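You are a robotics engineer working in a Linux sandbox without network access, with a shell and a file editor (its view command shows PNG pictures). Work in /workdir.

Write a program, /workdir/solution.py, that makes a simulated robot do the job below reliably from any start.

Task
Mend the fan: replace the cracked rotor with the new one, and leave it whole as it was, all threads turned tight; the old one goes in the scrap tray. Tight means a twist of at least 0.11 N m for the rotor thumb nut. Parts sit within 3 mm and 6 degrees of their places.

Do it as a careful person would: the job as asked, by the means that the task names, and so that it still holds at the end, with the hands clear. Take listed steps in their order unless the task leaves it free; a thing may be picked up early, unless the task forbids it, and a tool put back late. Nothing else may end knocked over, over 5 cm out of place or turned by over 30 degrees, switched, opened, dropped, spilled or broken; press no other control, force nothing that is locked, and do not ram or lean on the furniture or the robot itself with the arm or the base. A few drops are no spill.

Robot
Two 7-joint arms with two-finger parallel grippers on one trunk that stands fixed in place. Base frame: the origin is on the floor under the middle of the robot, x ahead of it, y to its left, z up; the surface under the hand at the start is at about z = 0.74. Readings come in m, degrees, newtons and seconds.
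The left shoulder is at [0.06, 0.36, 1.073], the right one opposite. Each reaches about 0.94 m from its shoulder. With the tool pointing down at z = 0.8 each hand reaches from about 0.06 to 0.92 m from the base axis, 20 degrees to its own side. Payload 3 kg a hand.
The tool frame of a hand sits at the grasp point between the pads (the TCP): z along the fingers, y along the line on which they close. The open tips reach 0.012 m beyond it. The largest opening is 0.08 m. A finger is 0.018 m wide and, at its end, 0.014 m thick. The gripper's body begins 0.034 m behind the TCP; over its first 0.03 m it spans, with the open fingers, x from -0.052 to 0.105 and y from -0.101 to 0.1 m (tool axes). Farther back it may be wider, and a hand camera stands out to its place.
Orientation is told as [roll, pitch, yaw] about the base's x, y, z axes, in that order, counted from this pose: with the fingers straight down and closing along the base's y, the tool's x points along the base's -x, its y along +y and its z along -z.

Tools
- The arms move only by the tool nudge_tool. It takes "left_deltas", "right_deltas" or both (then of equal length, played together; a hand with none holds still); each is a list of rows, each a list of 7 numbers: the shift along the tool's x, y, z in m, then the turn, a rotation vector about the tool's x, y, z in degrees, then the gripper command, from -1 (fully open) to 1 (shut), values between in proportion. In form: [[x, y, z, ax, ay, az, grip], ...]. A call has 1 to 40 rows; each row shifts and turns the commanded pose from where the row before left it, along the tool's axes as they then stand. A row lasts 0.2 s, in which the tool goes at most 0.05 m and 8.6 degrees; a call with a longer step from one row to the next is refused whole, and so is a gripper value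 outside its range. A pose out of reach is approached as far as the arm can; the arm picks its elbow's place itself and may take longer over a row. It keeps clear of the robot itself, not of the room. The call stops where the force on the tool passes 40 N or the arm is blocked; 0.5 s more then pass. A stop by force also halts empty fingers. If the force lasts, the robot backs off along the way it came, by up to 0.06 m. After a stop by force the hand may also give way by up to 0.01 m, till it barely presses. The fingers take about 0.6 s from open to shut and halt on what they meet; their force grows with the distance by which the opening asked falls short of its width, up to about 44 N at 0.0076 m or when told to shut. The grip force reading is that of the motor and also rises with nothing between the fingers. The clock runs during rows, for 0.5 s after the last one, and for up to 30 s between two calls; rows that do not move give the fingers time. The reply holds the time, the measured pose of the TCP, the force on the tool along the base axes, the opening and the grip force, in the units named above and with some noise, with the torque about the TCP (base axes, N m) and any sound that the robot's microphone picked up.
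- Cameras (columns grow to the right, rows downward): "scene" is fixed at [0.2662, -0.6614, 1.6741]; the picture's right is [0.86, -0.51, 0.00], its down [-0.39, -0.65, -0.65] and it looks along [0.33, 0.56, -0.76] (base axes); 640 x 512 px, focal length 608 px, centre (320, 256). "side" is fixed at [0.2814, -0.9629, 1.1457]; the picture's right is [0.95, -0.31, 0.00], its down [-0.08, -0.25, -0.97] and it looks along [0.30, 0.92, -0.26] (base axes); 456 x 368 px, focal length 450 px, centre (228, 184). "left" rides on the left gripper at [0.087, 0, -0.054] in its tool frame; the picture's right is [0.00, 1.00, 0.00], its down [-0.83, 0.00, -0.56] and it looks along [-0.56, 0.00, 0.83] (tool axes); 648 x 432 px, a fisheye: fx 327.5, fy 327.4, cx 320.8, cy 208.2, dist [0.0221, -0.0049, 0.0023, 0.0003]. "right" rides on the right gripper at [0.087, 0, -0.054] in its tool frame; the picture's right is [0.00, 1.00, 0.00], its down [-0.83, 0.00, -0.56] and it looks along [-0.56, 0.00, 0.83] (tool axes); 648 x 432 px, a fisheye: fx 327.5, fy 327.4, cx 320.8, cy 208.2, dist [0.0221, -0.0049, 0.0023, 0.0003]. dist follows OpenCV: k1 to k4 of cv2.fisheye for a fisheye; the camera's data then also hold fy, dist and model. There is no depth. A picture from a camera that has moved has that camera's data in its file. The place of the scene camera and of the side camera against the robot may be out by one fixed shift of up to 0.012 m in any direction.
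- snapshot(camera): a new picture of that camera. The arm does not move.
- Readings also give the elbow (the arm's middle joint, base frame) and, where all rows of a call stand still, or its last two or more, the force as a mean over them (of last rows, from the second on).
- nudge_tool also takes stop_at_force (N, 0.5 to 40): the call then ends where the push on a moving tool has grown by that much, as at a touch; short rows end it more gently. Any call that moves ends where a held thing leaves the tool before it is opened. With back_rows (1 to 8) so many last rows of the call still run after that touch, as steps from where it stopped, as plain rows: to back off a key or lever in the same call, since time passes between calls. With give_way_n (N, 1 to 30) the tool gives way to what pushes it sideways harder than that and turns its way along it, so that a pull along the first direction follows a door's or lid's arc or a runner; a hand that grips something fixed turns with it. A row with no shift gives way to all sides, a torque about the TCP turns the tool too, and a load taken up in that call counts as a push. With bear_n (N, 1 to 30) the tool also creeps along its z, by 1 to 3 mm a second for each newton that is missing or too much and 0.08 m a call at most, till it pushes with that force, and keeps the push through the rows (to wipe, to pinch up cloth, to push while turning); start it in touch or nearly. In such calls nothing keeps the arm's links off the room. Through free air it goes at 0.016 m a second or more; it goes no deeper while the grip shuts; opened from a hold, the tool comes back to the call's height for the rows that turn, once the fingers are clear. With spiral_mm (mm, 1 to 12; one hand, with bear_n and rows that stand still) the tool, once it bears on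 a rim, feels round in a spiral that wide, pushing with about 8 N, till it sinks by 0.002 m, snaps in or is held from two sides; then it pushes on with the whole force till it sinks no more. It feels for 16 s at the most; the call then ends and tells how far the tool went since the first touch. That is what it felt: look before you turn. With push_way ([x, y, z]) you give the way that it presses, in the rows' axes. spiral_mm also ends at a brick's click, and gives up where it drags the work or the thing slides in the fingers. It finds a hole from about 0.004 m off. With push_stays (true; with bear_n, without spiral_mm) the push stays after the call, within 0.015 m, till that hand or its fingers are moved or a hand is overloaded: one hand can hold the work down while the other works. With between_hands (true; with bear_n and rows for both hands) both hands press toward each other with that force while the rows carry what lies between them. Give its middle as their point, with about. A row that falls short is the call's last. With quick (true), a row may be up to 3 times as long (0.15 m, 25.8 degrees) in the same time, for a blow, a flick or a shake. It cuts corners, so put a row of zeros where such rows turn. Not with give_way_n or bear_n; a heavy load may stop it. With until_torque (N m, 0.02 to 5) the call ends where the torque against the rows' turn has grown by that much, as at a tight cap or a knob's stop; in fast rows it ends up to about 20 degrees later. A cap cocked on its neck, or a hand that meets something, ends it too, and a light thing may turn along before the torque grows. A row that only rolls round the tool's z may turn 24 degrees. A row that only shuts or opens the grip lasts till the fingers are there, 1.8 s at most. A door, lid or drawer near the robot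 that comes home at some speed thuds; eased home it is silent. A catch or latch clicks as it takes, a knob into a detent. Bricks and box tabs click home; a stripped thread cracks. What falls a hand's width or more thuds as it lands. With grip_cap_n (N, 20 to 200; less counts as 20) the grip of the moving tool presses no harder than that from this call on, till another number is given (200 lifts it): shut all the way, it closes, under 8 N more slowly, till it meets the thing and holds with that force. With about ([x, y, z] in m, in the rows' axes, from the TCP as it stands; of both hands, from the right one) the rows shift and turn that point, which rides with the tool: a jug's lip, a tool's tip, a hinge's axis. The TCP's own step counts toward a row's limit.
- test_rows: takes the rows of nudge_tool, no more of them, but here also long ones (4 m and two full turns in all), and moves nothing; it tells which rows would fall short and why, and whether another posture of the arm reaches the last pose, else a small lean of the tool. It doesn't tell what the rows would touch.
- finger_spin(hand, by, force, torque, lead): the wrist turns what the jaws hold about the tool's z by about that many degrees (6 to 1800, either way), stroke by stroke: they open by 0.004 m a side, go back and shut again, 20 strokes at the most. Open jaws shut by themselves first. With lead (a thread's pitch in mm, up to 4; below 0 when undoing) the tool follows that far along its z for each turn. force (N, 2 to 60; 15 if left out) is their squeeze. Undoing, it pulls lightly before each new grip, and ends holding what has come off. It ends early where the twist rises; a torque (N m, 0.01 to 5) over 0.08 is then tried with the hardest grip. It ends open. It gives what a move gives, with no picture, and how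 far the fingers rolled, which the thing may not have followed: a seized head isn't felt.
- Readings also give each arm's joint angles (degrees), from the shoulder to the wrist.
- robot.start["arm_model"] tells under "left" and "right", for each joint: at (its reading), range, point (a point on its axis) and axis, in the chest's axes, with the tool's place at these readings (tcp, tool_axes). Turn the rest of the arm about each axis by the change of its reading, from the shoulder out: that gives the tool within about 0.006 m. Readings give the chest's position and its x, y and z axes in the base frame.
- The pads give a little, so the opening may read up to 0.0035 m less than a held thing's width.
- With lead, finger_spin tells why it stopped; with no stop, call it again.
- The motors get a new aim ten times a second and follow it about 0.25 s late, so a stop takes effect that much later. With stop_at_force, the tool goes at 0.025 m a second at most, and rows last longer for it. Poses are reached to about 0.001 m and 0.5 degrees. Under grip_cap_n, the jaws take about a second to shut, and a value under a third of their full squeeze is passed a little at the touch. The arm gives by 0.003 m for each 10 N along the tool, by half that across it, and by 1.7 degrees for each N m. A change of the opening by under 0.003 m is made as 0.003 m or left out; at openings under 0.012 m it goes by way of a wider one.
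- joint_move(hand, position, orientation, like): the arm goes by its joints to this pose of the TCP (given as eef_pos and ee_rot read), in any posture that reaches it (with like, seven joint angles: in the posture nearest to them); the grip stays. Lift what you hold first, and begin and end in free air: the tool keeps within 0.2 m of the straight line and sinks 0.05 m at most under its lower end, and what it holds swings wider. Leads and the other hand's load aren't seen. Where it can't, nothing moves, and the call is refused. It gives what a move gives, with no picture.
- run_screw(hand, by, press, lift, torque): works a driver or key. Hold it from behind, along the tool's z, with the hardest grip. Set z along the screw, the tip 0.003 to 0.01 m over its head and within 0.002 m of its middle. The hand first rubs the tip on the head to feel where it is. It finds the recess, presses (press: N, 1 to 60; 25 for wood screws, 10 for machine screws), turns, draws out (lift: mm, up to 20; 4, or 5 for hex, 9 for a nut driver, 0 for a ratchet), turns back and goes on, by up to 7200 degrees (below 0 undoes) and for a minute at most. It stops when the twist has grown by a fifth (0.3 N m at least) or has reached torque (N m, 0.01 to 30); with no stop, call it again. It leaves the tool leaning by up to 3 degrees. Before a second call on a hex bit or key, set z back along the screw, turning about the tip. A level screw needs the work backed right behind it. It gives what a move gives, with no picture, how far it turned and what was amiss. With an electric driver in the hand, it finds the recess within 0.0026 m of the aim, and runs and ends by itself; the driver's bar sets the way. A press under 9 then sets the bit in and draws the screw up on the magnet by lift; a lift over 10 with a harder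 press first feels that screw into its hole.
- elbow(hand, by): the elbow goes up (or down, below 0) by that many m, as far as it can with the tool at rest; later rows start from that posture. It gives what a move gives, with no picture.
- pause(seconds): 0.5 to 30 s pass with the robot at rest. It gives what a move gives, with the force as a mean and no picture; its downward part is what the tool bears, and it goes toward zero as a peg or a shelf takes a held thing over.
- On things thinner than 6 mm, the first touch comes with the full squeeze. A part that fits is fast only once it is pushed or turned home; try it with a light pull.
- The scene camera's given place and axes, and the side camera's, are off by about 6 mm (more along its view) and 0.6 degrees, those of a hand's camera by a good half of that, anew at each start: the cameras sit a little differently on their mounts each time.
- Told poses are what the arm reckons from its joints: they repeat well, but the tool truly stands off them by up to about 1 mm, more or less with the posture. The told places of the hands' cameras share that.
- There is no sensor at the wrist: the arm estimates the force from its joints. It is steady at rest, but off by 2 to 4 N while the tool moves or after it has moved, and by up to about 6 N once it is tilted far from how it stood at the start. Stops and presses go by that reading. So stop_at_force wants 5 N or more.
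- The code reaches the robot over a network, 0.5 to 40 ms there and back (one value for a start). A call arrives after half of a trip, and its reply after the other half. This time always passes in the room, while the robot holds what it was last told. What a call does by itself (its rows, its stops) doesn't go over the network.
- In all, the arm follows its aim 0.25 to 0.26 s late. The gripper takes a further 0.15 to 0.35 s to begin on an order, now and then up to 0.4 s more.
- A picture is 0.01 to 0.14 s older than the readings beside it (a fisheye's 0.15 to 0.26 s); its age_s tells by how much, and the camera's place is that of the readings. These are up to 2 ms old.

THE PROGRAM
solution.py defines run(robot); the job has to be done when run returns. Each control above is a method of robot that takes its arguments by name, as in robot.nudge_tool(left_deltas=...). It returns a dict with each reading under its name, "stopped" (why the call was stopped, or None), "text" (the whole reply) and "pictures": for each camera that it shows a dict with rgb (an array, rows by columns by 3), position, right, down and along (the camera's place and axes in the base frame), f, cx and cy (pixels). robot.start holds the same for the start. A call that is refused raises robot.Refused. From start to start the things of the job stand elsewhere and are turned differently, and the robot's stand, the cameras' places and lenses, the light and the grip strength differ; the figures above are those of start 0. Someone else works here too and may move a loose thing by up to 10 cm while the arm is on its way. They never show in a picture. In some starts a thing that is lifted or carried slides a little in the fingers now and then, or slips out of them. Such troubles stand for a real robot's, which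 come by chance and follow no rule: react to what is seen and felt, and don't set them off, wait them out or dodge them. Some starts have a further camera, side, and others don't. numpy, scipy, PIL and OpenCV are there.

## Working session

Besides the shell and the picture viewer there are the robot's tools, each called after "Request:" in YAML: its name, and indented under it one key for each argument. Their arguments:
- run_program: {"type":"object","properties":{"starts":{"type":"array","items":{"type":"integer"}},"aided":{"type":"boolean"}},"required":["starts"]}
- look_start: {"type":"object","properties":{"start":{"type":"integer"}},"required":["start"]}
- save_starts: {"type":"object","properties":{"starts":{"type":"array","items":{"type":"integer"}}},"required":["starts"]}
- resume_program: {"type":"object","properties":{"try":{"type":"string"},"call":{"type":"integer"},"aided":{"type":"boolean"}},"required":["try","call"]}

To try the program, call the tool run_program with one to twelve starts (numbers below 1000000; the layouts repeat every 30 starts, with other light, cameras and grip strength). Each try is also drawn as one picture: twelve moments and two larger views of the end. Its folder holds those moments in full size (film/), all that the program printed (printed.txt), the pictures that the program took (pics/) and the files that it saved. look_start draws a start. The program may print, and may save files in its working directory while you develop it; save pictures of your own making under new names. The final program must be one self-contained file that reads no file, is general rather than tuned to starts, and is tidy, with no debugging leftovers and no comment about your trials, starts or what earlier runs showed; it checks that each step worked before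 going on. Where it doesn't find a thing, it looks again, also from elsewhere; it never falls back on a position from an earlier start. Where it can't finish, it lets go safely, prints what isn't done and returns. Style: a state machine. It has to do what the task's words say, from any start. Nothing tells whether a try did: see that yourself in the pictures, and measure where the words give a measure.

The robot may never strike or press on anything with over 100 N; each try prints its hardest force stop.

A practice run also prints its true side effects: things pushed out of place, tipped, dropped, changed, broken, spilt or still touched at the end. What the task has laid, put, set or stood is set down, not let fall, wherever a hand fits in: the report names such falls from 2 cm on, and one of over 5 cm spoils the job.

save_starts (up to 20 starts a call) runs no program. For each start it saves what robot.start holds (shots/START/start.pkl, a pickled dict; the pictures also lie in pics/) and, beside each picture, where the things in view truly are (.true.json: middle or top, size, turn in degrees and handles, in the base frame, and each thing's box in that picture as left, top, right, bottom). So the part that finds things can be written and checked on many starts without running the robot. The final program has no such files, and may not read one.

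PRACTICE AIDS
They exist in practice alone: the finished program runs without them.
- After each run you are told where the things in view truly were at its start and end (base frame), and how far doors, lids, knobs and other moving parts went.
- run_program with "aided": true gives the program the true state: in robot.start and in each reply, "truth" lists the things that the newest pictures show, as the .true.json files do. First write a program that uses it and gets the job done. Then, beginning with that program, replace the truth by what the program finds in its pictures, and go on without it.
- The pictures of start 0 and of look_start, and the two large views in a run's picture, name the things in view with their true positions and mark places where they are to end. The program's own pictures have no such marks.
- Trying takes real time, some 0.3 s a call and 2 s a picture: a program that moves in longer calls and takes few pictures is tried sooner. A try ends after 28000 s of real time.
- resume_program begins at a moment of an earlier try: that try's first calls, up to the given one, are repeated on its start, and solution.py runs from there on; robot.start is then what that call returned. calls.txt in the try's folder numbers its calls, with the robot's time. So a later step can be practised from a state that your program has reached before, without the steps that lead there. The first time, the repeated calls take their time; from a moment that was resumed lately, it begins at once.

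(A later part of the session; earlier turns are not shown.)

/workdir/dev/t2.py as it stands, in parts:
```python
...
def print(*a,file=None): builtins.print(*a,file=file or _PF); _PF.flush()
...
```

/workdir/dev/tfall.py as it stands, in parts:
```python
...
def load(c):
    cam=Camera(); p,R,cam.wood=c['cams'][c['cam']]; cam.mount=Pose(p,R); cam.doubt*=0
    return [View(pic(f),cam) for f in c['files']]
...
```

Request:
run_program:
  starts: [19,26,20,1,7,10,18,21,22,24,25,3]
  aided: true

```text
start 19: the program ran to its end; ended at 1186 s after 630 calls; force stops 0; side effects: none; picture: runs/031_start19/film.png
truly, at the start (base frame, m): new rotor middle [0.39, 0.264, 0.757], turned 90.0 degrees; fan guard middle [0.46, 0.0, 0.912], turned -90.0 degrees; rotor thumb nut middle [0.46, 0.0, 0.904], turned -90.0 degrees; guard clip middle [0.46, 0.118, 0.897], turned -90.0 degrees; guard clip middle [0.46, -0.118, 0.897], turned -90.0 degrees; cracked rotor middle [0.46, -0.006, 0.877], turned -90.0 degrees; tfan scrap top [0.442, -0.312, 0.744], turned -106.0 degrees; table fan middle [0.46, 0.0, 0.823], turned -90.0 degrees; leaflet middle [0.773, -0.267, 0.873], turned -81.0 degrees; scrap tray middle [0.442, -0.312, 0.751], turned -106.0 degrees
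truly, at the end (base frame, m): new rotor middle [0.456, 0.004, 0.877], turned 149.0 degrees; fan guard middle [0.461, 0.0, 0.912], turned -91.0 degrees; rotor thumb nut middle [0.462, 0.0, 0.904], turned -48.0 degrees; guard clip middle [0.465, 0.118, 0.897], turned -92.0 degrees; guard clip middle [0.459, -0.118, 0.897], turned -90.0 degrees; cracked rotor middle [0.441, -0.319, 0.761], turned -90.0 degrees; tfan scrap top [0.442, -0.312, 0.744], turned -106.0 degrees; scrap tray middle [0.442, -0.312, 0.751], turned -106.0 degrees; leaflet middle [0.773, -0.267, 0.873], turned -81.0 degrees
DROP right clip at r 0.47 z 1.01 -> [0.611, -0.467, 0.75] r 0.49 tilt 0
Trouble trying to pull the clips off: the right hand has lost its hold.
DROP thumb nut at r 0.00 z 0.94 -> [0.461, 0.0, 0.912] r 0.00 tilt 0
Trouble trying to undo the thumb nut: the left hand has lost its hold.
DROP thumb nut at r 0.25 z 0.93 -> [0.576, 0.227, 0.75] r 0.25 tilt 0
Trouble trying to screw the thumb nut on: the left hand has lost its hold.
The fan is mended.
calls 630 pics 140 t 1185.7 cpu 62

start 26: the program ran to its end; ended at 1416 s after 788 calls; force stops 0; side effects: none; picture: runs/031_start26/film.png
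truly, at the start (base frame, m): new rotor middle [0.473, 0.329, 0.757], turned -92.0 degrees; fan guard middle [0.46, 0.0, 0.912], turned -90.0 degrees; rotor thumb nut middle [0.46, 0.0, 0.904], turned -90.0 degrees; guard clip middle [0.46, 0.118, 0.897], turned -90.0 degrees; guard clip middle [0.46, -0.118, 0.897], turned -90.0 degrees; cracked rotor middle [0.46, -0.006, 0.877], turned -90.0 degrees; tfan scrap top [0.473, -0.331, 0.744], turned -107.0 degrees; leaflet middle [0.799, -0.37, 0.873], turned -95.0 degrees; table fan middle [0.46, 0.0, 0.823], turned -90.0 degrees; scrap tray middle [0.473, -0.331, 0.751], turned -107.0 degrees
truly, at the end (base frame, m): new rotor middle [0.468, 0.004, 0.877], turned 28.0 degrees; fan guard middle [0.462, 0.001, 0.912], turned -92.0 degrees; rotor thumb nut middle [0.462, 0.001, 0.904], turned 153.0 degrees; guard clip middle [0.467, 0.119, 0.897], turned -93.0 degrees; guard clip middle [0.457, -0.117, 0.897], turned -92.0 degrees; cracked rotor middle [0.467, -0.327, 0.761], turned 150.0 degrees; tfan scrap top [0.474, -0.331, 0.744], turned -107.0 degrees; scrap tray middle [0.474, -0.331, 0.751], turned -107.0 degrees; leaflet middle [0.799, -0.37, 0.873], turned -95.0 degrees
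DROP guard at r 0.31 z 0.99 -> [0.681, 0.224, 0.769] r 0.31 tilt 0
Trouble trying to lift the guard off: the left hand has lost its hold.
DROP thumb nut at r 0.00 z 0.93 -> [0.461, 0.0, 0.912] r 0.00 tilt 0
Trouble trying to undo the thumb nut: the left hand has lost its hold.
DROP thumb nut at r 0.12 z 0.95 -> [0.448, 0.31, 0.755] r 0.31 tilt 141
Trouble trying to undo the thumb nut: the left hand has lost its hold.
DROP cracked rotor at r 0.25 z 0.98 -> [0.483, -0.296, 0.764] r 0.30 tilt 10
Trouble trying to lay the cracked rotor in the scrap tray: the right hand has lost its hold.
The fan is mended.
calls 788 pics 184 t 1415.9 cpu 110

start 20: the program ran to its end; ended at 1536 s after 1001 calls; force stops 0; side effects: none; picture: runs/031_start20/film.png
truly, at the start (base frame, m): new rotor middle [0.617, 0.342, 0.757], turned -16.0 degrees; fan guard middle [0.56, 0.0, 0.912], turned -90.0 degrees; rotor thumb nut middle [0.56, 0.0, 0.904], turned -90.0 degrees; guard clip middle [0.56, 0.118, 0.897], turned -90.0 degrees; guard clip middle [0.56, -0.118, 0.897], turned -90.0 degrees; cracked rotor middle [0.56, -0.006, 0.877], turned -90.0 degrees; tfan scrap top [0.57, -0.306, 0.744], turned -76.0 degrees; table fan middle [0.56, 0.0, 0.823], turned -90.0 degrees; leaflet middle [0.816, -0.182, 0.873], turned -90.0 degrees; scrap tray middle [0.57, -0.306, 0.751], turned -76.0 degrees
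truly, at the end (base frame, m): new rotor middle [0.569, 0.004, 0.877], turned 25.0 degrees; fan guard middle [0.561, 0.001, 0.912], turned -95.0 degrees; rotor thumb nut middle [0.562, 0.001, 0.904], turned 162.0 degrees; guard clip middle [0.572, 0.119, 0.897], turned -95.0 degrees; guard clip middle [0.552, -0.116, 0.897], turned -94.0 degrees; cracked rotor middle [0.57, -0.311, 0.761], turned -90.0 degrees; tfan scrap top [0.57, -0.306, 0.744], turned -76.0 degrees; scrap tray middle [0.57, -0.306, 0.751], turned -76.0 degrees
DROP left clip at r 0.24 z 0.91 -> [0.505, 0.236, 0.75] r 0.24 tilt 0
Trouble trying to pull the clips off: the left hand has lost its hold.
DROP thumb nut at r 0.00 z 0.93 -> [0.56, 0.0, 0.912] r 0.00 tilt 0
Trouble trying to undo the thumb nut: the left hand has lost its hold.
DROP thumb nut at r 0.03 z 0.95 -> [0.581, 0.063, 0.863] r 0.07 tilt 148
Trouble trying to undo the thumb nut: the left hand has lost its hold.
DROP thumb nut at r 0.07 z 0.92 -> [0.582, 0.066, 0.862] r 0.07 tilt 145
Trouble trying to put things in order: the left hand has lost its hold.
DROP thumb nut at r 0.07 z 0.89 -> [0.581, 0.066, 0.862] r 0.07 tilt 137
Trouble trying to put things in order: the left hand has lost its hold.
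Trouble trying to put things in order: the left hand fell short.
Trouble trying to put things in order: the left hand fell short.
Trouble trying to put things in order: the left hand fell short.
The fan is mended.
calls 1001 pics 188 t 1536.1 cpu 119

start 1: the program ran to its end; ended at 1677 s after 941 calls; force stops 0; side effects: tfan guard on the floor; picture: runs/031_start1/film.png
truly, at the start (base frame, m): new rotor middle [0.69, 0.392, 0.757], turned -14.0 degrees; fan guard middle [0.56, 0.05, 0.912], turned -90.0 degrees; rotor thumb nut middle [0.56, 0.05, 0.904], turned -90.0 degrees; guard clip middle [0.56, 0.168, 0.897], turned -90.0 degrees; guard clip middle [0.56, -0.068, 0.897], turned -90.0 degrees; cracked rotor middle [0.56, 0.043, 0.877], turned -90.0 degrees; tfan scrap top [0.578, -0.269, 0.744], turned -88.0 degrees; table fan middle [0.56, 0.05, 0.823], turned -90.0 degrees; scrap tray middle [0.578, -0.269, 0.751], turned -88.0 degrees
truly, at the end (base frame, m): 
DROP right clip at r 0.54 z 1.01 -> [0.646, -0.494, 0.75] r 0.55 tilt 0
Trouble trying to pull the clips off: the right hand has lost its hold.
DROP guard at r 0.09 z 1.01 -> [0.504, 0.261, 0.03] r 0.22 tilt 177
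Trouble trying to lift the guard off: the left hand has lost its hold.
Trouble trying to put things in order: the guard is not to be seen.
Trouble trying to put things in order: the guard is not to be seen.
Trouble trying to put things in order: the guard is not to be seen.
Trouble trying to put things in order: the guard is not to be seen.
Trouble trying to put things in order: the guard is not to be seen.
Trouble trying to put things in order: the guard is not to be seen.
Trouble trying to put things in order: the guard is not to be seen.
Trouble trying to put things in order: the guard is not to be seen.
Not done: lift the guard off; undo the thumb nut; lay the cracked rotor in the scrap tray; put the new rotor on; screw the thumb nut on; tighten the thumb nut; put the guard on; push the clips on; check the work.
calls 941 pics 269 t 1677.2 cpu 469

start 7: the program ran to its end; ended at 1613 s after 952 calls; force stops 0; side effects: none; picture: runs/031_start7/film.png
truly, at the start (base frame, m): new rotor middle [0.506, 0.23, 0.757], turned 102.0 degrees; fan guard middle [0.46, -0.05, 0.912], turned -90.0 degrees; rotor thumb nut middle [0.46, -0.05, 0.904], turned -90.0 degrees; guard clip middle [0.46, 0.068, 0.897], turned -90.0 degrees; guard clip middle [0.46, -0.168, 0.897], turned -90.0 degrees; cracked rotor middle [0.46, -0.056, 0.877], turned -90.0 degrees; tfan scrap top [0.457, -0.361, 0.744], turned -125.0 degrees; leaflet middle [0.746, -0.357, 0.873], turned -93.0 degrees; table fan middle [0.46, -0.05, 0.823], turned -90.0 degrees; scrap tray middle [0.457, -0.361, 0.751], turned -125.0 degrees
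truly, at the end (base frame, m): new rotor middle [0.456, -0.047, 0.877], turned 149.0 degrees; fan guard middle [0.462, -0.05, 0.912], turned -91.0 degrees; rotor thumb nut middle [0.462, -0.05, 0.904], turned 156.0 degrees; guard clip middle [0.464, 0.068, 0.897], turned 165.0 degrees; guard clip middle [0.459, -0.168, 0.897], turned -143.0 degrees; cracked rotor middle [0.457, -0.368, 0.761], turned -91.0 degrees; tfan scrap top [0.457, -0.361, 0.744], turned -125.0 degrees; scrap tray middle [0.457, -0.361, 0.751], turned -125.0 degrees; leaflet middle [0.746, -0.357, 0.873], turned -93.0 degrees
DROP guard at r 0.21 z 1.01 -> [0.555, 0.188, 0.777] r 0.26 tilt 6
Trouble trying to lift the guard off: the left hand has lost its hold.
DROP thumb nut at r 0.00 z 0.93 -> [0.461, -0.05, 0.912] r 0.00 tilt 0
Trouble trying to undo the thumb nut: the left hand has lost its hold.
DROP thumb nut at r 0.09 z 0.95 -> [0.527, 0.007, 0.886] r 0.09 tilt 59
Trouble trying to undo the thumb nut: the left hand has lost its hold.
DROP thumb nut at r 0.11 z 0.92 -> [0.555, 0.027, 0.75] r 0.12 tilt 0
Trouble trying to put things in order: the left hand has lost its hold.
Trouble trying to put things in order: there is no way to get at the thumb nut.
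DROP cracked rotor at r 0.00 z 0.91 -> [0.461, -0.05, 0.877] r 0.00 tilt 0
Trouble trying to lay the cracked rotor in the scrap tray: the right hand has lost its hold.
The fan is mended.
calls 952 pics 206 t 1613.4 cpu 165

start 10: the program ran to its end; ended at 543 s after 340 calls; force stops 0; side effects: none; picture: runs/031_start10/film.png
truly, at the start (base frame, m): new rotor middle [0.687, 0.239, 0.757], turned 107.0 degrees; fan guard middle [0.46, 0.05, 0.912], turned -90.0 degrees; rotor thumb nut middle [0.46, 0.05, 0.904], turned -90.0 degrees; guard clip middle [0.46, 0.168, 0.897], turned -90.0 degrees; guard clip middle [0.46, -0.068, 0.897], turned -90.0 degrees; cracked rotor middle [0.46, 0.044, 0.877], turned -90.0 degrees; tfan scrap top [0.483, -0.287, 0.744], turned -111.0 degrees; leaflet middle [0.779, -0.185, 0.873], turned -99.0 degrees; scrap tray middle [0.483, -0.287, 0.751], turned -111.0 degrees; table fan middle [0.46, 0.05, 0.823], turned -90.0 degrees
truly, at the end (base frame, m): 
DROP guard at r 0.12 z 1.01 -> [0.459, 0.266, 0.872] r 0.22 tilt 86
Trouble trying to lift the guard off: the left hand has lost its hold.
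Trouble trying to put things in order: the guard is not to be seen.
Trouble trying to put things in order: there is no way to get at the guard.
Trouble trying to put things in order: there is no way to get at the guard.
Trouble trying to put things in order: there is no way to get at the guard.
Trouble trying to put things in order: there is no way to get at the guard.
Trouble trying to put things in order: there is no way to get at the guard.
Trouble trying to put things in order: there is no way to get at the guard.
Trouble trying to put things in order: there is no way to get at the guard.
Not done: lift the guard off; undo the thumb nut; lay the cracked rotor in the scrap tray; put the new rotor on; screw the thumb nut on; tighten the thumb nut; put the guard on; push the clips on; check the work.
calls 340 pics 88 t 543.3 cpu 110

start 18: the program ran to its end; ended at 837 s after 373 calls; force stops 0; side effects: tfan cracked was dropped, not set down; picture: runs/031_start18/film.png
truly, at the start (base frame, m): new rotor middle [0.506, 0.291, 0.757], turned -92.0 degrees; fan guard middle [0.46, 0.0, 0.912], turned -90.0 degrees; rotor thumb nut middle [0.46, 0.0, 0.904], turned -90.0 degrees; guard clip middle [0.46, 0.118, 0.897], turned -90.0 degrees; guard clip middle [0.46, -0.118, 0.897], turned -90.0 degrees; cracked rotor middle [0.46, -0.006, 0.877], turned -90.0 degrees; tfan scrap top [0.448, -0.331, 0.744], turned -94.0 degrees; scrap tray middle [0.448, -0.331, 0.751], turned -94.0 degrees; table fan middle [0.46, 0.0, 0.823], turned -90.0 degrees; leaflet middle [0.801, -0.308, 0.873], turned -88.0 degrees
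truly, at the end (base frame, m): new rotor middle [0.506, 0.291, 0.757], turned -92.0 degrees; fan guard middle [0.669, 0.499, 0.769], turned -90.0 degrees; rotor thumb nut middle [0.456, 0.041, 0.863], turned 74.0 degrees; guard clip middle [0.68, 0.218, 0.75], turned -90.0 degrees; guard clip middle [0.622, -0.229, 0.75], turned -179.0 degrees; cracked rotor middle [0.525, -0.121, 0.76], turned -84.0 degrees; tfan scrap top [0.448, -0.334, 0.744], turned -95.0 degrees; scrap tray middle [0.448, -0.334, 0.751], turned -95.0 degrees; leaflet middle [0.801, -0.308, 0.873], turned -88.0 degrees
DROP thumb nut at r 0.00 z 0.93 -> [0.461, 0.0, 0.912] r 0.00 tilt 0
Trouble trying to undo the thumb nut: the left hand has lost its hold.
DROP thumb nut at r 0.00 z 0.93 -> [0.461, 0.001, 0.912] r 0.00 tilt 0
Trouble trying to undo the thumb nut: the left hand has lost its hold.
DROP thumb nut at r 0.03 z 0.95 -> [0.456, 0.041, 0.863] r 0.04 tilt 1
Trouble trying to undo the thumb nut: the left hand has lost its hold.
DROP cracked rotor at r 0.18 z 0.97 -> [0.524, -0.115, 0.76] r 0.13 tilt 10
Trouble trying to put things in order: the right hand has lost its hold.
Trouble trying to put things in order: there is no way to get at the cracked rotor.
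Trouble trying to put things in order: there is no way to get at the cracked rotor.
Trouble trying to put things in order: there is no way to get at the cracked rotor.
Trouble trying to put things in order: there is no way to get at the cracked rotor.
Trouble trying to put things in order: there is no way to get at the cracked rotor.
Not done: undo the thumb nut; lay the cracked rotor in the scrap tray; put the new rotor on; screw the thumb nut on; tighten the thumb nut; put the guard on; push the clips on; check the work.
calls 373 pics 85 t 836.7 cpu 75

start 21: the program ran to its end; ended at 1783 s after 994 calls; force stops 0; side effects: none; picture: runs/031_start21/film.png
truly, at the start (base frame, m): new rotor middle [0.598, 0.25, 0.757], turned -67.0 degrees; fan guard middle [0.51, -0.05, 0.912], turned -90.0 degrees; rotor thumb nut middle [0.51, -0.05, 0.904], turned -90.0 degrees; guard clip middle [0.51, 0.068, 0.897], turned -90.0 degrees; guard clip middle [0.51, -0.168, 0.897], turned -90.0 degrees; cracked rotor middle [0.51, -0.056, 0.877], turned -90.0 degrees; tfan scrap top [0.519, -0.34, 0.744], turned -92.0 degrees; scrap tray middle [0.519, -0.34, 0.751], turned -92.0 degrees; leaflet middle [0.796, -0.423, 0.873], turned -87.0 degrees; table fan middle [0.51, -0.05, 0.823], turned -90.0 degrees
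truly, at the end (base frame, m): new rotor middle [0.518, -0.046, 0.877], turned 29.0 degrees; fan guard middle [0.513, -0.049, 0.912], turned -92.0 degrees; rotor thumb nut middle [0.512, -0.049, 0.904], turned -94.0 degrees; guard clip middle [0.515, 0.069, 0.897], turned -93.0 degrees; guard clip middle [0.508, -0.167, 0.897], turned 81.0 degrees; cracked rotor middle [0.521, -0.346, 0.761], turned -90.0 degrees; tfan scrap top [0.521, -0.341, 0.744], turned -92.0 degrees; scrap tray middle [0.521, -0.341, 0.751], turned -92.0 degrees; leaflet middle [0.796, -0.423, 0.873], turned -87.0 degrees
DROP right clip at r 0.35 z 0.89 -> [0.482, -0.423, 0.754] r 0.37 tilt 0
Trouble trying to pull the clips off: the right hand has lost its hold.
DROP new rotor at r 0.06 z 0.96 -> [0.522, 0.014, 0.904] r 0.06 tilt 13
Trouble trying to put the new rotor on: the left hand has lost its hold.
Trouble trying to screw the thumb nut on: the left hand fell short.
Trouble trying to screw the thumb nut on: the left hand fell short.
Trouble trying to screw the thumb nut on: the left hand fell short.
Trouble trying to screw the thumb nut on: the left hand fell short.
Trouble trying to screw the thumb nut on: the left hand fell short.
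Trouble trying to screw the thumb nut on: the left hand fell short.
Trouble trying to screw the thumb nut on: the left hand fell short.
DROP thumb nut at r 0.28 z 0.82 -> [0.394, 0.184, 0.75] r 0.26 tilt 0
Trouble trying to screw the thumb nut on: the left hand has lost its hold.
DROP guard at r 0.48 z 1.01 -> [0.456, 0.409, 0.769] r 0.46 tilt 0
Trouble trying to put the guard on: the left hand has lost its hold.
The fan is mended.
calls 994 pics 236 t 1782.9 cpu 156

start 22: the program ran to its end; ended at 734 s after 471 calls; force stops 0; side effects: tfan cracked is still touched; picture: runs/031_start22/film.png
truly, at the start (base frame, m): new rotor middle [0.647, 0.33, 0.757], turned 132.0 degrees; fan guard middle [0.61, 0.05, 0.912], turned -90.0 degrees; rotor thumb nut middle [0.61, 0.05, 0.904], turned -90.0 degrees; guard clip middle [0.61, 0.168, 0.897], turned -90.0 degrees; guard clip middle [0.61, -0.068, 0.897], turned -90.0 degrees; cracked rotor middle [0.61, 0.043, 0.877], turned -90.0 degrees; tfan scrap top [0.546, -0.273, 0.744], turned -96.0 degrees; table fan middle [0.61, 0.05, 0.823], turned -90.0 degrees; scrap tray middle [0.546, -0.273, 0.751], turned -96.0 degrees
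truly, at the end (base frame, m): new rotor middle [0.647, 0.33, 0.757], turned 132.0 degrees; fan guard middle [0.759, 0.591, 0.769], turned -88.0 degrees; rotor thumb nut middle [0.81, 0.248, 0.75], turned -16.0 degrees; guard clip middle [0.69, 0.449, 0.75], turned -76.0 degrees; guard clip middle [0.671, -0.49, 0.75], turned -90.0 degrees; cracked rotor middle [0.565, -0.271, 0.806], turned -89.0 degrees; tfan scrap top [0.546, -0.273, 0.744], turned -96.0 degrees; scrap tray middle [0.546, -0.273, 0.751], turned -96.0 degrees; table fan middle [0.614, 0.055, 0.823], turned -88.0 degrees; leaflet middle [0.915, -0.247, 0.873], turned -92.0 degrees
DROP left clip at r 0.12 z 0.91 -> [0.611, 0.168, 0.897] r 0.12 tilt 0
Trouble trying to pull the clips off: the left hand has lost its hold.
DROP cracked rotor at r 0.34 z 0.90 -> [0.546, -0.274, 0.761] r 0.34 tilt 0
Trouble trying to lay the cracked rotor in the scrap tray: the right hand has lost its hold.
Trouble trying to put things in order: there is no room for the cracked rotor.
Trouble trying to put things in order: there is no room for the cracked rotor.
Trouble trying to put things in order: there is no room for the cracked rotor.
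Trouble trying to put things in order: there is no room for the cracked rotor.
Trouble trying to put things in order: there is no room for the cracked rotor.
Trouble trying to put things in order: there is no room for the cracked rotor.
Trouble trying to put things in order: there is no room for the cracked rotor.
Trouble trying to put things in order: there is no room for the cracked rotor.
Trouble trying to take the hands away: there is no room for the cracked rotor.
Not done: lay the cracked rotor in the scrap tray; put the new rotor on; screw the thumb nut on; tighten the thumb nut; put the guard on; push the clips on; check the work.
calls 471 pics 79 t 726.2 cpu 95

start 24: the program ran to its end; ended at 884 s after 493 calls; force stops 0; side effects: tfan nut on the floor; picture: runs/031_start24/film.png
truly, at the start (base frame, m): new rotor middle [0.451, 0.254, 0.757], turned -78.0 degrees; fan guard middle [0.51, 0.0, 0.912], turned -90.0 degrees; rotor thumb nut middle [0.51, 0.0, 0.904], turned -90.0 degrees; guard clip middle [0.51, 0.118, 0.897], turned -90.0 degrees; guard clip middle [0.51, -0.118, 0.897], turned -90.0 degrees; cracked rotor middle [0.51, -0.006, 0.877], turned -90.0 degrees; tfan scrap top [0.498, -0.304, 0.744], turned -73.0 degrees; table fan middle [0.51, 0.0, 0.823], turned -90.0 degrees; scrap tray middle [0.498, -0.304, 0.751], turned -73.0 degrees
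truly, at the end (base frame, m): new rotor middle [0.451, 0.254, 0.757], turned -78.0 degrees; fan guard middle [0.689, 0.38, 0.769], turned -90.0 degrees; rotor thumb nut middle [-0.247, 0.581, 0.01], turned 137.0 degrees; guard clip middle [0.472, 0.49, 0.75], turned -90.0 degrees; guard clip middle [0.621, -0.49, 0.75], turned -164.0 degrees; cracked rotor middle [0.49, -0.556, 0.757], turned -90.0 degrees; tfan scrap top [0.498, -0.304, 0.744], turned -73.0 degrees; scrap tray middle [0.498, -0.304, 0.751], turned -73.0 degrees; leaflet middle [0.813, -0.397, 0.873], turned -84.0 degrees; table fan middle [0.511, 0.0, 0.823], turned -90.0 degrees
DROP thumb nut at r 0.00 z 0.93 -> [0.511, 0.0, 0.912] r 0.00 tilt 0
Trouble trying to undo the thumb nut: the left hand has lost its hold.
DROP thumb nut at r 0.03 z 0.95 -> [0.513, 0.042, 0.863] r 0.04 tilt 1
Trouble trying to undo the thumb nut: the left hand has lost its hold.
DROP thumb nut at r 0.04 z 0.91 -> [0.558, 0.033, 0.864] r 0.06 tilt 165
Trouble trying to put things in order: the left hand has lost its hold.
DROP thumb nut at r 0.57 z 1.03 -> [-0.247, 0.581, 0.01] r 0.96 tilt 0
Trouble trying to put things in order: the left hand has lost its hold.
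Trouble trying to put things in order: the left hand fell short.
Trouble trying to put things in order: the left hand fell short.
Trouble trying to put things in order: the left hand fell short.
Trouble trying to put things in order: the left hand fell short.
Trouble trying to put things in order: the left hand fell short.
Trouble trying to take the hands away: the left hand fell short.
Not done: undo the thumb nut; lay the cracked rotor in the scrap tray; put the new rotor on; screw the thumb nut on; tighten the thumb nut; put the guard on; push the clips on; check the work.
calls 493 pics 97 t 883.7 cpu 100

start 25: the program ran to its end; ended at 1221 s after 783 calls; force stops 0; side effects: tfan nut on the floor; picture: runs/031_start25/film.png
truly, at the start (base frame, m): new rotor middle [0.651, 0.424, 0.757], turned -29.0 degrees; fan guard middle [0.51, 0.05, 0.912], turned -90.0 degrees; rotor thumb nut middle [0.51, 0.05, 0.904], turned -90.0 degrees; guard clip middle [0.51, 0.168, 0.897], turned -90.0 degrees; guard clip middle [0.51, -0.068, 0.897], turned -90.0 degrees; cracked rotor middle [0.51, 0.044, 0.877], turned -90.0 degrees; tfan scrap top [0.482, -0.269, 0.744], turned -81.0 degrees; leaflet middle [0.817, -0.167, 0.873], turned -85.0 degrees; scrap tray middle [0.482, -0.269, 0.751], turned -81.0 degrees; table fan middle [0.51, 0.05, 0.823], turned -90.0 degrees
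truly, at the end (base frame, m): new rotor middle [0.651, 0.424, 0.757], turned -29.0 degrees; fan guard middle [0.44, 0.559, 0.769], turned -91.0 degrees; rotor thumb nut middle [-0.425, 0.621, 0.014], turned -65.0 degrees; guard clip middle [0.48, 0.321, 0.75], turned -91.0 degrees; guard clip middle [0.66, -0.439, 0.75], turned -120.0 degrees; cracked rotor middle [0.509, 0.046, 0.877], turned -92.0 degrees; tfan scrap top [0.482, -0.269, 0.744], turned -81.0 degrees; scrap tray middle [0.482, -0.269, 0.751], turned -81.0 degrees
DROP thumb nut at r 0.03 z 0.95 -> [0.585, 0.086, 0.882] r 0.08 tilt 163
Trouble trying to undo the thumb nut: the left hand has lost its hold.
DROP thumb nut at r 0.10 z 0.92 -> [0.676, 0.251, 0.75] r 0.26 tilt 180
Trouble trying to put things in order: the left hand has lost its hold.
DROP thumb nut at r 0.22 z 0.93 -> [-0.425, 0.621, 0.014] r 1.10 tilt 86
Trouble trying to put things in order: the left hand has lost its hold.
Trouble trying to put things in order: the left hand fell short.
Trouble trying to put things in order: the left hand fell short.
Trouble trying to put things in order: the left hand fell short.
Trouble trying to put things in order: the left hand fell short.
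Trouble trying to put things in order: the left hand fell short.
Trouble trying to put things in order: the left hand fell short.
Not done: undo the thumb nut; lay the cracked rotor in the scrap tray; put the new rotor on; screw the thumb nut on; tighten the thumb nut; put the guard on; push the clips on; check the work.
calls 783 pics 171 t 1220.8 cpu 113

start 3: the program ran to its end; ended at 762 s after 384 calls; force stops 0; side effects: none; picture: runs/031_start3/film.png
truly, at the start (base frame, m): new rotor middle [0.532, 0.313, 0.757], turned 136.0 degrees; fan guard middle [0.51, 0.05, 0.912], turned -90.0 degrees; rotor thumb nut middle [0.51, 0.05, 0.904], turned -90.0 degrees; guard clip middle [0.51, 0.168, 0.897], turned -90.0 degrees; guard clip middle [0.51, -0.068, 0.897], turned -90.0 degrees; cracked rotor middle [0.51, 0.043, 0.877], turned -90.0 degrees; tfan scrap top [0.414, -0.215, 0.744], turned -98.0 degrees; table fan middle [0.51, 0.05, 0.823], turned -90.0 degrees; scrap tray middle [0.414, -0.215, 0.751], turned -98.0 degrees
truly, at the end (base frame, m): new rotor middle [0.57, 0.173, 0.757], turned 18.0 degrees; fan guard middle [0.661, 0.538, 0.769], turned -89.0 degrees; rotor thumb nut middle [0.45, 0.49, 0.75], turned -46.0 degrees; guard clip middle [0.7, 0.269, 0.75], turned -90.0 degrees; guard clip middle [0.65, -0.189, 0.75], turned -165.0 degrees; cracked rotor middle [0.415, -0.222, 0.761], turned -90.0 degrees; tfan scrap top [0.414, -0.215, 0.744], turned -98.0 degrees; scrap tray middle [0.414, -0.215, 0.751], turned -98.0 degrees; leaflet middle [0.858, -0.296, 0.873], turned -89.0 degrees
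DROP guard at r 0.48 z 1.01 -> [0.661, 0.538, 0.769] r 0.51 tilt 0
Trouble trying to lift the guard off: the left hand has lost its hold.
DROP new rotor at r 0.14 z 0.95 -> [0.564, 0.171, 0.757] r 0.13 tilt 178
Trouble trying to put the new rotor on: the left hand has lost its hold.
Trouble trying to put things in order: there is no way to get at the new rotor.
Trouble trying to put things in order: there is no way to get at the new rotor.
Trouble trying to put things in order: there is no way to get at the new rotor.
Trouble trying to put things in order: there is no way to get at the new rotor.
Trouble trying to put things in order: there is no way to get at the new rotor.
Trouble trying to put things in order: there is no way to get at the new rotor.
Trouble trying to put things in order: there is no way to get at the new rotor.
Trouble trying to put things in order: there is no way to get at the new rotor.
Not done: put the new rotor on; screw the thumb nut on; tighten the thumb nut; put the guard on; push the clips on; check the work.
calls 384 pics 87 t 761.5 cpu 88
```

```bash
cd /workdir; for s in 21 20 25 24; do echo == $s; n=$(grep -n "fell short" runs/031_start$s/log.txt | head -1 | cut -d: -f1); sed -n "$((n-12)),$((n))p" runs/031_start$s/log.txt | cut -c1-260; done
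```

```text
== 21
#  pick_up left thumb nut (0.3996 0.2094 0.7560 y59.9 t0.0) [call 465 t 837.0]
#   grasp left thumb nut (0.3996 0.2094 0.7560 y59.9 t0.0) [call 465 t 837.0]
#    straddle left thumb nut (0.3996 0.2094 0.7560 y59.9 t0.0) [call 465 t 837.0]
> 466 nudge left_=(31, [0.0087, -0.0187, 0.047, 0.3092, 0.1095, -239.8998], -0.23) 
>   t 846.8 l [0.3998, 0.209, 0.8226] [0.0, -0.3, 59.8] F [-1.4, 1.2, -1.9] Mz 0.01 w 0.0492 j7 102.6
> 467 nudge left_=(2, [0.0, 0.0, 0.0, 0.0, 0.0, 0.0], -0.23) 
>   t 847.7 l [0.3996, 0.2089, 0.8229] [0.1, -0.3, 59.6] F [-2.0, 1.4, -0.3] Mz -0.05 w 0.0492 j7 102.3
> 468 snaps camer=left pic112
#     confirm thumb nut -> True (0.3996 0.2096 0.7400 y59.8 t0.0) err -0.4 0.6 0.0 sup 0.78 pic112
> 469 nudge left_=(17, [-0.0005, 0.0003, 0.0669, 0.0995, 0.3002, -0.1974], -0.23) stop_=6 
>   t 851.1 l [0.4008, 0.2104, 0.7741] [0.3, 0.7, 59.6] F [-0.5, 1.2, 1.1] Mz 0.1 w 0.0492 j7 118.4
! 469 left hand out of reach, approached as far as the arm can: row 14 (row 14: joint 1, 7 at its end (1 is at the shoulder); short by 0.006 m and 1.0 degrees)
#    straddle TROUBLE the left hand fell short 
== 20
#   examine -> True (0.7414 0.2004 0.7600 y-118.8 t180.0) err -0.6 0.4 20.0 truetilt 180 sup 0.90 pic83
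#  square_grasp thumb nut -> None   pic83
#  square_grasp thumb nut -> None   pic83
> 381 test_ left_=(4, [0.0052, 0.0099, 0.1085, 3.3284, -25.1827, 15.1384], -0.29) 
! 381 every row is in reach
#  choose_grasp thumb nut -> [left (0.7414 0.2004 0.7562 y-169.0 t25.0)]   pic83
#  pick_up left thumb nut (0.7414 0.2004 0.7562 y-169.0 t25.0) [call 381 t 756.8]
#   grasp left thumb nut (0.7414 0.2004 0.7562 y-169.0 t25.0) [call 381 t 756.8]
#    straddle left thumb nut (0.7414 0.2004 0.7562 y-169.0 t25.0) [call 381 t 756.8]
> 382 nudge left_=(6, [0.0002, 0.0158, 0.0443, 3.3239, -25.1957, 15.118], -0.23) 
>   t 761.9 l [0.7712, 0.2069, 0.8282] [-0.1, -22.6, -167.9] F [0.8, -0.5, 0.8] Mz -0.08 w 0.0487 j7 -154.0
! 382 left hand out of reach, approached as far as the arm can: row 6 (row 6: the arm is stretched; short by 0.005 m and 2.0 degrees)
#    straddle TROUBLE the left hand fell short 
== 25
> 439 nudge right=(11, [-0.2246, -0.1716, 0.0013, -0.4607, -0.1444, -69.9997], -0.61) 
>   t 658.8 r [0.5094, -0.1302, 1.06] [0.2, 0.2, 160.1] F [0.9, -1.6, 0.2] Mz -0.31 w 0.0643 j7 -132.7
> 440 nudge right=(2, [0.0, 0.0, 0.0, 0.0, 0.0, 0.0], -0.61) 
>   t 659.7 r [0.5094, -0.1306, 1.0597] [0.0, 0.2, 160.0] F [1.8, 0.2, -0.3] Mz -0.25 w 0.0643 j7 -132.7
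> 441 snaps camer=right pic76
#   anywhere thumb nut -> [[(0.2476 0.1828 0.7400 y0.0 t0.0) 0.3667]]  sup 0.37 pic76
#   examine thumb nut (0.2476 0.1828 0.7400 y0.0 t0.0) [call 441 t 659.7]
> 442 nudge right=(21, [0.2111, -0.0162, 0.0001, -0.2793, -0.1997, 159.9997], -0.61) 
>   t 664.6 r [0.5013, -0.4305, 1.06] [0.3, 0.4, 0.0] F [1.7, -0.5, 1.6] Mz -0.21 w 0.0643 j7 -7.9
> 443 nudge left_=(16, [-0.1043, -0.2962, 0.1905, -0.1047, -0.0999, 119.9779], -0.25) 
>   t 669.8 l [0.294, 0.2505, 0.8843] [0.1, 0.0, -110.0] F [-0.3, -0.1, 0.4] Mz 0.2 w 0.05 j7 -135.2
! 443 left hand out of reach, approached as far as the arm can: row 15 (row 15: joint 2, 4 at its end (1 is at the shoulder); short by 0.01 m and 3.0 degrees)
#   examine TROUBLE the left hand fell short 
== 24
>   t 869.0 l [0.2826, 0.487, 0.8692] [0.2, -0.1, 59.9] F [-0.2, 1.8, 0.6] Mz 0.04 w 0.0504 j7 -115.1
> 480 snaps camer=left pic96
> 481 nudge left_=(8, [-0.0027, -0.0483, 0.0001, 0.1474, 0.2046, -59.9845], -0.25) 
>   t 871.2 l [0.3331, 0.4862, 0.8692] [0.0, 0.2, 120.2] F [-1.4, 0.8, -0.7] Mz -0.06 w 0.0504 j7 -56.3
> 482 nudge left_=(2, [0.0, 0.0, 0.0, 0.0, 0.0, 0.0], -0.25) 
>   t 872.1 l [0.3333, 0.4862, 0.8693] [-0.1, 0.2, 120.0] F [-1.9, 0.9, -0.5] Mz -0.06 w 0.0504 j7 -56.6
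> 483 snaps camer=left pic97
#   examine -> False (0.3083 0.5298 0.7400 y-0.1 t0.0) err 555.3 -51.2 740.0 sup 0.06 pic97
#   examine thumb nut (0.5115 -0.0004 0.8830 y-0.1 t0.0) [call 483 t 872.1]
> 484 nudge left_=(18, [0.3119, -0.2758, -0.1118, -0.3095, -0.0949, 120.1274], -0.25) 
>   t 876.0 l [0.3625, 0.3775, 0.8951] [-1.2, -0.2, 93.2] F [-0.7, 0.5, 0.3] Mz -0.11 w 0.0504 j7 -70.6
! 484 left hand out of reach, approached as far as the arm can: row 5 (row 5: joint 5, 6 at its end (1 is at the shoulder); short by 0.028 m and 7.0 degrees)
#   examine TROUBLE the left hand fell short 
```

```bash
cd /workdir; n=$(grep -n "no room" runs/031_start22/log.txt | head -1 | cut -d: -f1); sed -n "$((n-60)),$((n))p" runs/031_start22/log.txt | grep "^#" | cut -c1-220
```

```text
#   examine -> True (0.5477 -0.2734 0.7443 y0.3 t0.1) err 1.9 0.1 0.3 y-0.7 sup 0.59 pic76
#  square_grasp cracked rotor -> None   pic76
#  square_grasp cracked rotor -> None   pic76
#  choose_grasp cracked rotor -> [right (0.5478 -0.2734 0.7798 y28.7 t25.1)]   pic76
#  pick_up right cracked rotor (0.5478 -0.2734 0.7798 y28.7 t25.1) [call 337 t 670.2]
#   grasp right cracked rotor (0.5478 -0.2734 0.7798 y28.7 t25.1) [call 337 t 670.2]
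#    straddle right cracked rotor (0.5478 -0.2734 0.7798 y28.7 t25.1) [call 337 t 670.2]
#     confirm cracked rotor -> True (0.5476 -0.2732 0.7443 y0.3 t0.1) err 1.8 0.3 0.3 y-0.7 sup 0.48 pic77
#     confirm cracked rotor -> True (0.5473 -0.2735 0.7443 y0.3 t0.1) err 1.5 0.0 0.3 y-0.7 sup 0.40 pic78
#    straddle -> True  sup 0.48 pic78
#    confirm cracked rotor -> True (0.5476 -0.2738 0.7443 y0.3 t0.1) err 1.7 0.7 0.3 y-0.7 sup 0.37 pic79
#   grasp -> True  sup 0.48 pic79
#  pick_up -> True  sup 0.48 pic79
#  put_aside right [call 347 t 687.4]
#   choose_place TROUBLE there is no room for the cracked rotor 
```

```bash
cd /workdir; cat > dev/joints.py <<'EOF'
import json,sys
run,hand,a,b=sys.argv[1],sys.argv[2],int(sys.argv[3]),int(sys.argv[4]); last=None
for l in open(f'/workdir/runs/{run}/log.jsonl'):
    r=json.loads(l)
    if a<=r['n']<=b and hand+'_joint angles' in r and r['call'] not in('snapshot','test_rows'):
        j=r[hand+'_joint angles']
        if last is None or max(abs(x-y) for x,y in zip(j,last))>4: print(r['n'],r['call'][:5],r[hand+'_eef_pos'],[round(x) for x in r[hand+'_ee_rot']],[round(x) for x in j],r[hand+'_elbow'],r['tag'][-30:]); last=j
EOF
python dev/joints.py 031_start21 left 425 520; python dev/joints.py 031_start24 left 455 493; python -c "
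import pickle; m=pickle.load(open('shots/17/start.pkl','rb'))['arm_model']['left']; print(m)"
```

```text
425 nudge [0.7098, 0.2129, 0.9087] [0, 0, -178] [22, 31, -10, 99, 7, 50, -169] [0.2819, 0.288, 1.3011] etch/make_ready/locate/examine
427 nudge [0.6324, 0.2529, 0.9106] [0, 0, -58] [42, 21, -32, 120, 17, 43, -59] [0.222, 0.273, 1.3431] etch/make_ready/locate/examine
430 nudge [0.6604, 0.2111, 0.8216] [0, 0, -118] [30, 34, -16, 111, 15, 37, -113] [0.283, 0.2589, 1.2889] r/fetch/pick_up/grasp/straddle
433 nudge [0.6601, 0.2106, 0.7758] [0, 0, -118] [29, 40, -15, 110, 18, 32, -115] [0.301, 0.2508, 1.2649] r/fetch/pick_up/grasp/straddle
439 nudge [0.6602, 0.2104, 0.8226] [0, 0, -118] [30, 34, -16, 112, 15, 36, -114] [0.2821, 0.259, 1.2909] snap fit_rotor/fetch/pick_up
440 nudge [0.6597, 0.2104, 0.9464] [0, 0, -118] [33, 21, -21, 111, 10, 50, -110] [0.232, 0.2818, 1.34] snap fit_rotor/offer
441 nudge [0.5096, -0.048, 0.9659] [0, 0, 0] [68, 19, -27, 112, 11, 52, 35] [0.159, 0.2171, 1.3491] snap fit_rotor/offer
447 nudge [0.5105, -0.0499, 0.896] [0, 0, 0] [67, 26, -26, 113, 16, 45, 32] [0.173, 0.1851, 1.3239] snap fit_rotor/offer/lower
452 nudge [0.5101, -0.0493, 0.9464] [0, 0, 0] [68, 21, -28, 112, 12, 50, 34] [0.163, 0.206, 1.342] it_rotor/leave_on_fan/withdraw
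455 nudge [0.3554, 0.184, 0.9282] [0, 0, 30] [58, -24, -32, 165, -20, 38, 75] [0.063, 0.438, 1.39] etch/make_ready/locate/examine
456 nudge [0.3565, 0.1853, 0.8696] [0, 0, 30] [62, -11, -35, 166, -16, 24, 71] [0.1051, 0.3771, 1.3959] etch/make_ready/locate/examine
459 nudge [0.357, 0.2345, 0.8683] [0, 0, -30] [64, -17, -49, 169, -30, 26, 13] [0.098, 0.4233, 1.391] etch/make_ready/locate/examine
462 nudge [0.4494, 0.2101, 0.8692] [0, 0, 180] [111, -26, -97, 150, -47, 36, -126] [0.1899, 0.467, 1.353] etch/make_ready/locate/examine
463 elbow [0.4491, 0.2102, 0.8691] [0, 0, -180] [116, -12, -99, 152, -26, 28, -140] [0.168, 0.3969, 1.3789] etch/make_ready/locate/examine
466 nudge [0.3998, 0.209, 0.8226] [0, 0, 60] [146, -9, -128, 160, -26, 16, 103] [0.1782, 0.3609, 1.3777] t/fetch/pick_up/grasp/straddle
469 nudge [0.4008, 0.2104, 0.7741] [0, 1, 60] [164, -20, -151, 155, -48, 12, 118] [0.2389, 0.3721, 1.346] t/fetch/pick_up/grasp/straddle
471 nudge [0.4, 0.2102, 0.8243] [0, 1, 60] [140, -9, -123, 160, -26, 17, 101] [0.178, 0.368, 1.3769] snap recover
472 nudge [0.3567, 0.184, 0.8685] [0, 0, 30] [154, 18, -114, 164, 37, 28, 35] [0.036, 0.2642, 1.3841] over/make_ready/locate/examine
473 elbow [0.3563, 0.1851, 0.869] [0, 0, 30] [161, 15, -123, 165, 29, 26, 40] [0.0479, 0.283, 1.3899] over/make_ready/locate/examine
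476 nudge [0.3565, 0.2342, 0.8687] [0, 0, -30] [151, 22, -116, 168, 44, 29, -37] [0.0198, 0.2519, 1.3789] over/make_ready/locate/examine
477 elbow [0.3564, 0.2344, 0.8687] [0, 0, -30] [154, 20, -121, 168, 40, 28, -34] [0.028, 0.2659, 1.384] over/make_ready/locate/examine
480 nudge [0.4499, 0.2092, 0.8681] [0, 0, 180] [139, -3, -119, 153, -7, 26, -154] [0.1519, 0.3439, 1.386] over/make_ready/locate/examine
483 nudge [0.3569, 0.1851, 0.8684] [0, 0, 30] [142, 30, -100, 162, 54, 37, 23] [-0.0051, 0.2081, 1.3551] etch/make_ready/locate/examine
484 elbow [0.3566, 0.1853, 0.8684] [0, 0, 30] [162, 14, -125, 165, 27, 25, 42] [0.0531, 0.2869, 1.3911] etch/make_ready/locate/examine
487 nudge [0.3572, 0.2349, 0.8685] [0, 0, -30] [152, 21, -118, 168, 42, 29, -36] [0.026, 0.259, 1.382] etch/make_ready/locate/examine
488 elbow [0.3571, 0.2348, 0.8685] [0, 0, -30] [156, 19, -123, 168, 37, 27, -33] [0.0329, 0.2731, 1.3861] etch/make_ready/locate/examine
491 nudge [0.4492, 0.2093, 0.8685] [0, 0, 179] [137, -3, -117, 153, -7, 26, -154] [0.1499, 0.3431, 1.387] etch/make_ready/locate/examine
494 nudge [0.3993, 0.2097, 0.8223] [0, 0, 60] [147, -9, -129, 160, -25, 16, 102] [0.178, 0.3602, 1.3781] t/fetch/pick_up/grasp/straddle
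497 nudge [0.4003, 0.2098, 0.7768] [0, 0, 59] [164, -19, -151, 155, -48, 12, 118] [0.236, 0.37, 1.3481] t/fetch/pick_up/grasp/straddle
499 nudge [0.3999, 0.2096, 0.827] [0, 0, 59] [140, -8, -122, 160, -24, 17, 100] [0.1731, 0.3629, 1.379] snap recover
500 nudge [0.3563, 0.1853, 0.8685] [0, 0, 29] [153, 18, -114, 164, 37, 28, 34] [0.035, 0.2629, 1.3842] over/make_ready/locate/examine
501 elbow [0.3565, 0.1857, 0.8688] [0, 0, 30] [160, 15, -122, 165, 30, 26, 39] [0.0469, 0.2799, 1.3889] over/make_ready/locate/examine
504 nudge [0.3558, 0.2345, 0.8684] [0, 0, -31] [150, 23, -115, 168, 45, 30, -38] [0.0189, 0.2509, 1.378] over/make_ready/locate/examine
505 elbow [0.356, 0.2348, 0.8689] [0, 0, -31] [155, 20, -121, 168, 39, 28, -34] [0.028, 0.2671, 1.384] over/make_ready/locate/examine
508 nudge [0.4493, 0.2088, 0.8683] [0, 0, 179] [139, -3, -118, 153, -6, 26, -155] [0.15, 0.3419, 1.3869] over/make_ready/locate/examine
511 nudge [0.3571, 0.1846, 0.8692] [0, 0, 30] [142, 30, -100, 162, 55, 38, 22] [-0.0072, 0.206, 1.353] etch/make_ready/locate/examine
512 elbow [0.3571, 0.1846, 0.8692] [0, 0, 29] [160, 15, -122, 165, 29, 26, 40] [0.0479, 0.281, 1.3898] etch/make_ready/locate/examine
515 nudge [0.3561, 0.2357, 0.868] [0, 0, -31] [150, 23, -115, 168, 44, 30, -38] [0.02, 0.251, 1.3779] etch/make_ready/locate/examine
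516 elbow [0.3561, 0.2357, 0.8681] [0, 0, -30] [154, 20, -121, 168, 39, 28, -34] [0.0279, 0.2661, 1.384] etch/make_ready/locate/examine
519 nudge [0.4492, 0.2088, 0.8694] [0, 0, 179] [134, -3, -114, 153, -7, 26, -154] [0.1501, 0.3441, 1.3871] etch/make_ready/locate/examine
455 nudge [0.3402, 0.5294, 0.7563] [0, -25, 0] [-139, -35, 122, 160, 130, 42, -135] [0.2691, 0.271, 1.308] cover/make_ready/pick_up/grasp
458 nudge [0.3083, 0.5301, 0.8244] [0, -25, 0] [-103, -8, 77, 168, 116, 20, -138] [0.1448, 0.3501, 1.388] nap recover/make_ready/pick_up
460 nudge [0.3082, 0.5297, 0.9989] [0, -25, 0] [11, -33, -45, 151, 163, -33, -201] [-0.048, 0.4399, 1.3709] p recover/make_ready/put_aside
465 nudge [0.2578, 0.5296, 0.8686] [0, 0, 0] [65, -19, -94, 153, 142, -31, -176] [0.088, 0.4921, 1.37] over/make_ready/locate/examine
468 nudge [0.2833, 0.4869, 0.8687] [0, 0, 60] [76, -14, -96, 153, 149, -29, -113] [0.119, 0.4629, 1.3769] over/make_ready/locate/examine
471 nudge [0.3324, 0.4872, 0.8694] [0, 0, 120] [104, -15, -121, 144, 155, -31, -57] [0.157, 0.4631, 1.367] over/make_ready/locate/examine
474 nudge [0.2588, 0.5291, 0.8692] [0, 0, 0] [64, -21, -92, 154, 138, -33, -171] [0.082, 0.5017, 1.366] over/make_ready/locate/examine
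475 elbow [0.2586, 0.5289, 0.8693] [0, 0, 0] [65, -18, -95, 153, 144, -31, -177] [0.0912, 0.4891, 1.372] over/make_ready/locate/examine
478 nudge [0.2826, 0.487, 0.8693] [0, 0, 60] [77, -13, -97, 153, 151, -29, -115] [0.12, 0.46, 1.3781] over/make_ready/locate/examine
481 nudge [0.3331, 0.4862, 0.8692] [0, 0, 120] [104, -15, -121, 144, 155, -31, -56] [0.1569, 0.4631, 1.367] over/make_ready/locate/examine
484 nudge [0.3625, 0.3775, 0.8951] [-1, 0, 93] [118, -10, -115, 143, 163, -33, -71] [0.1669, 0.404, 1.3781] over/make_ready/locate/examine
486 nudge [0.3639, 0.3776, 0.9022] [-2, 0, 93] [111, -8, -109, 143, 165, -33, -72] [0.159, 0.3999, 1.382] snap recover
490 nudge [0.3634, 0.3774, 0.904] [-3, 0, 93] [107, -8, -105, 144, 165, -32, -73] [0.1549, 0.401, 1.3831] snap recover
493 nudge [0.3709, 0.3817, 0.9113] [-4, 0, 90] [101, -8, -100, 143, 165, -33, -77] [0.1509, 0.401, 1.384] snap finish
{'at': [10.84, -5.81, 4.99, 122.02, 0.68, 63.72, 15.53], 'range': [[-164.0, 164.0], [-99.0, 99.0], [-164.0, 164.0], [6.0, 174.0], [-164.0, 164.0], [-33.0, 179.0], [-209.0, 119.0]], 'point': [[0.06, 0.36, 0.0], [0.06, 0.36, 0.0], [0.0286, 0.366, 0.3144], [0.1075, 0.3436, 0.3227], [0.4743, 0.2406, 0.227], [0.4743, 0.2406, 0.227], [0.5591, 0.2169, 0.1201]], 'axis': [[0.0, 0.0, -1.0], [0.1881, 0.9821, 0.0], [0.0994, -0.019, -0.9949], [0.2725, 0.9621, 0.0088], [-0.8641, 0.2407, 0.442], [0.2674, 0.9636, -0.0019], [-0.0004, 0.0021, 1.0]], 'slides': [False, False, False, False, False, False, False], 'tcp': [0.5592, 0.2166, 0.0201], 'tool_axes': [[-1.0, -0.0003, -0.0004], [-0.0003, 1.0, -0.0021], [0.0004, -0.0021, -1.0]]}
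```

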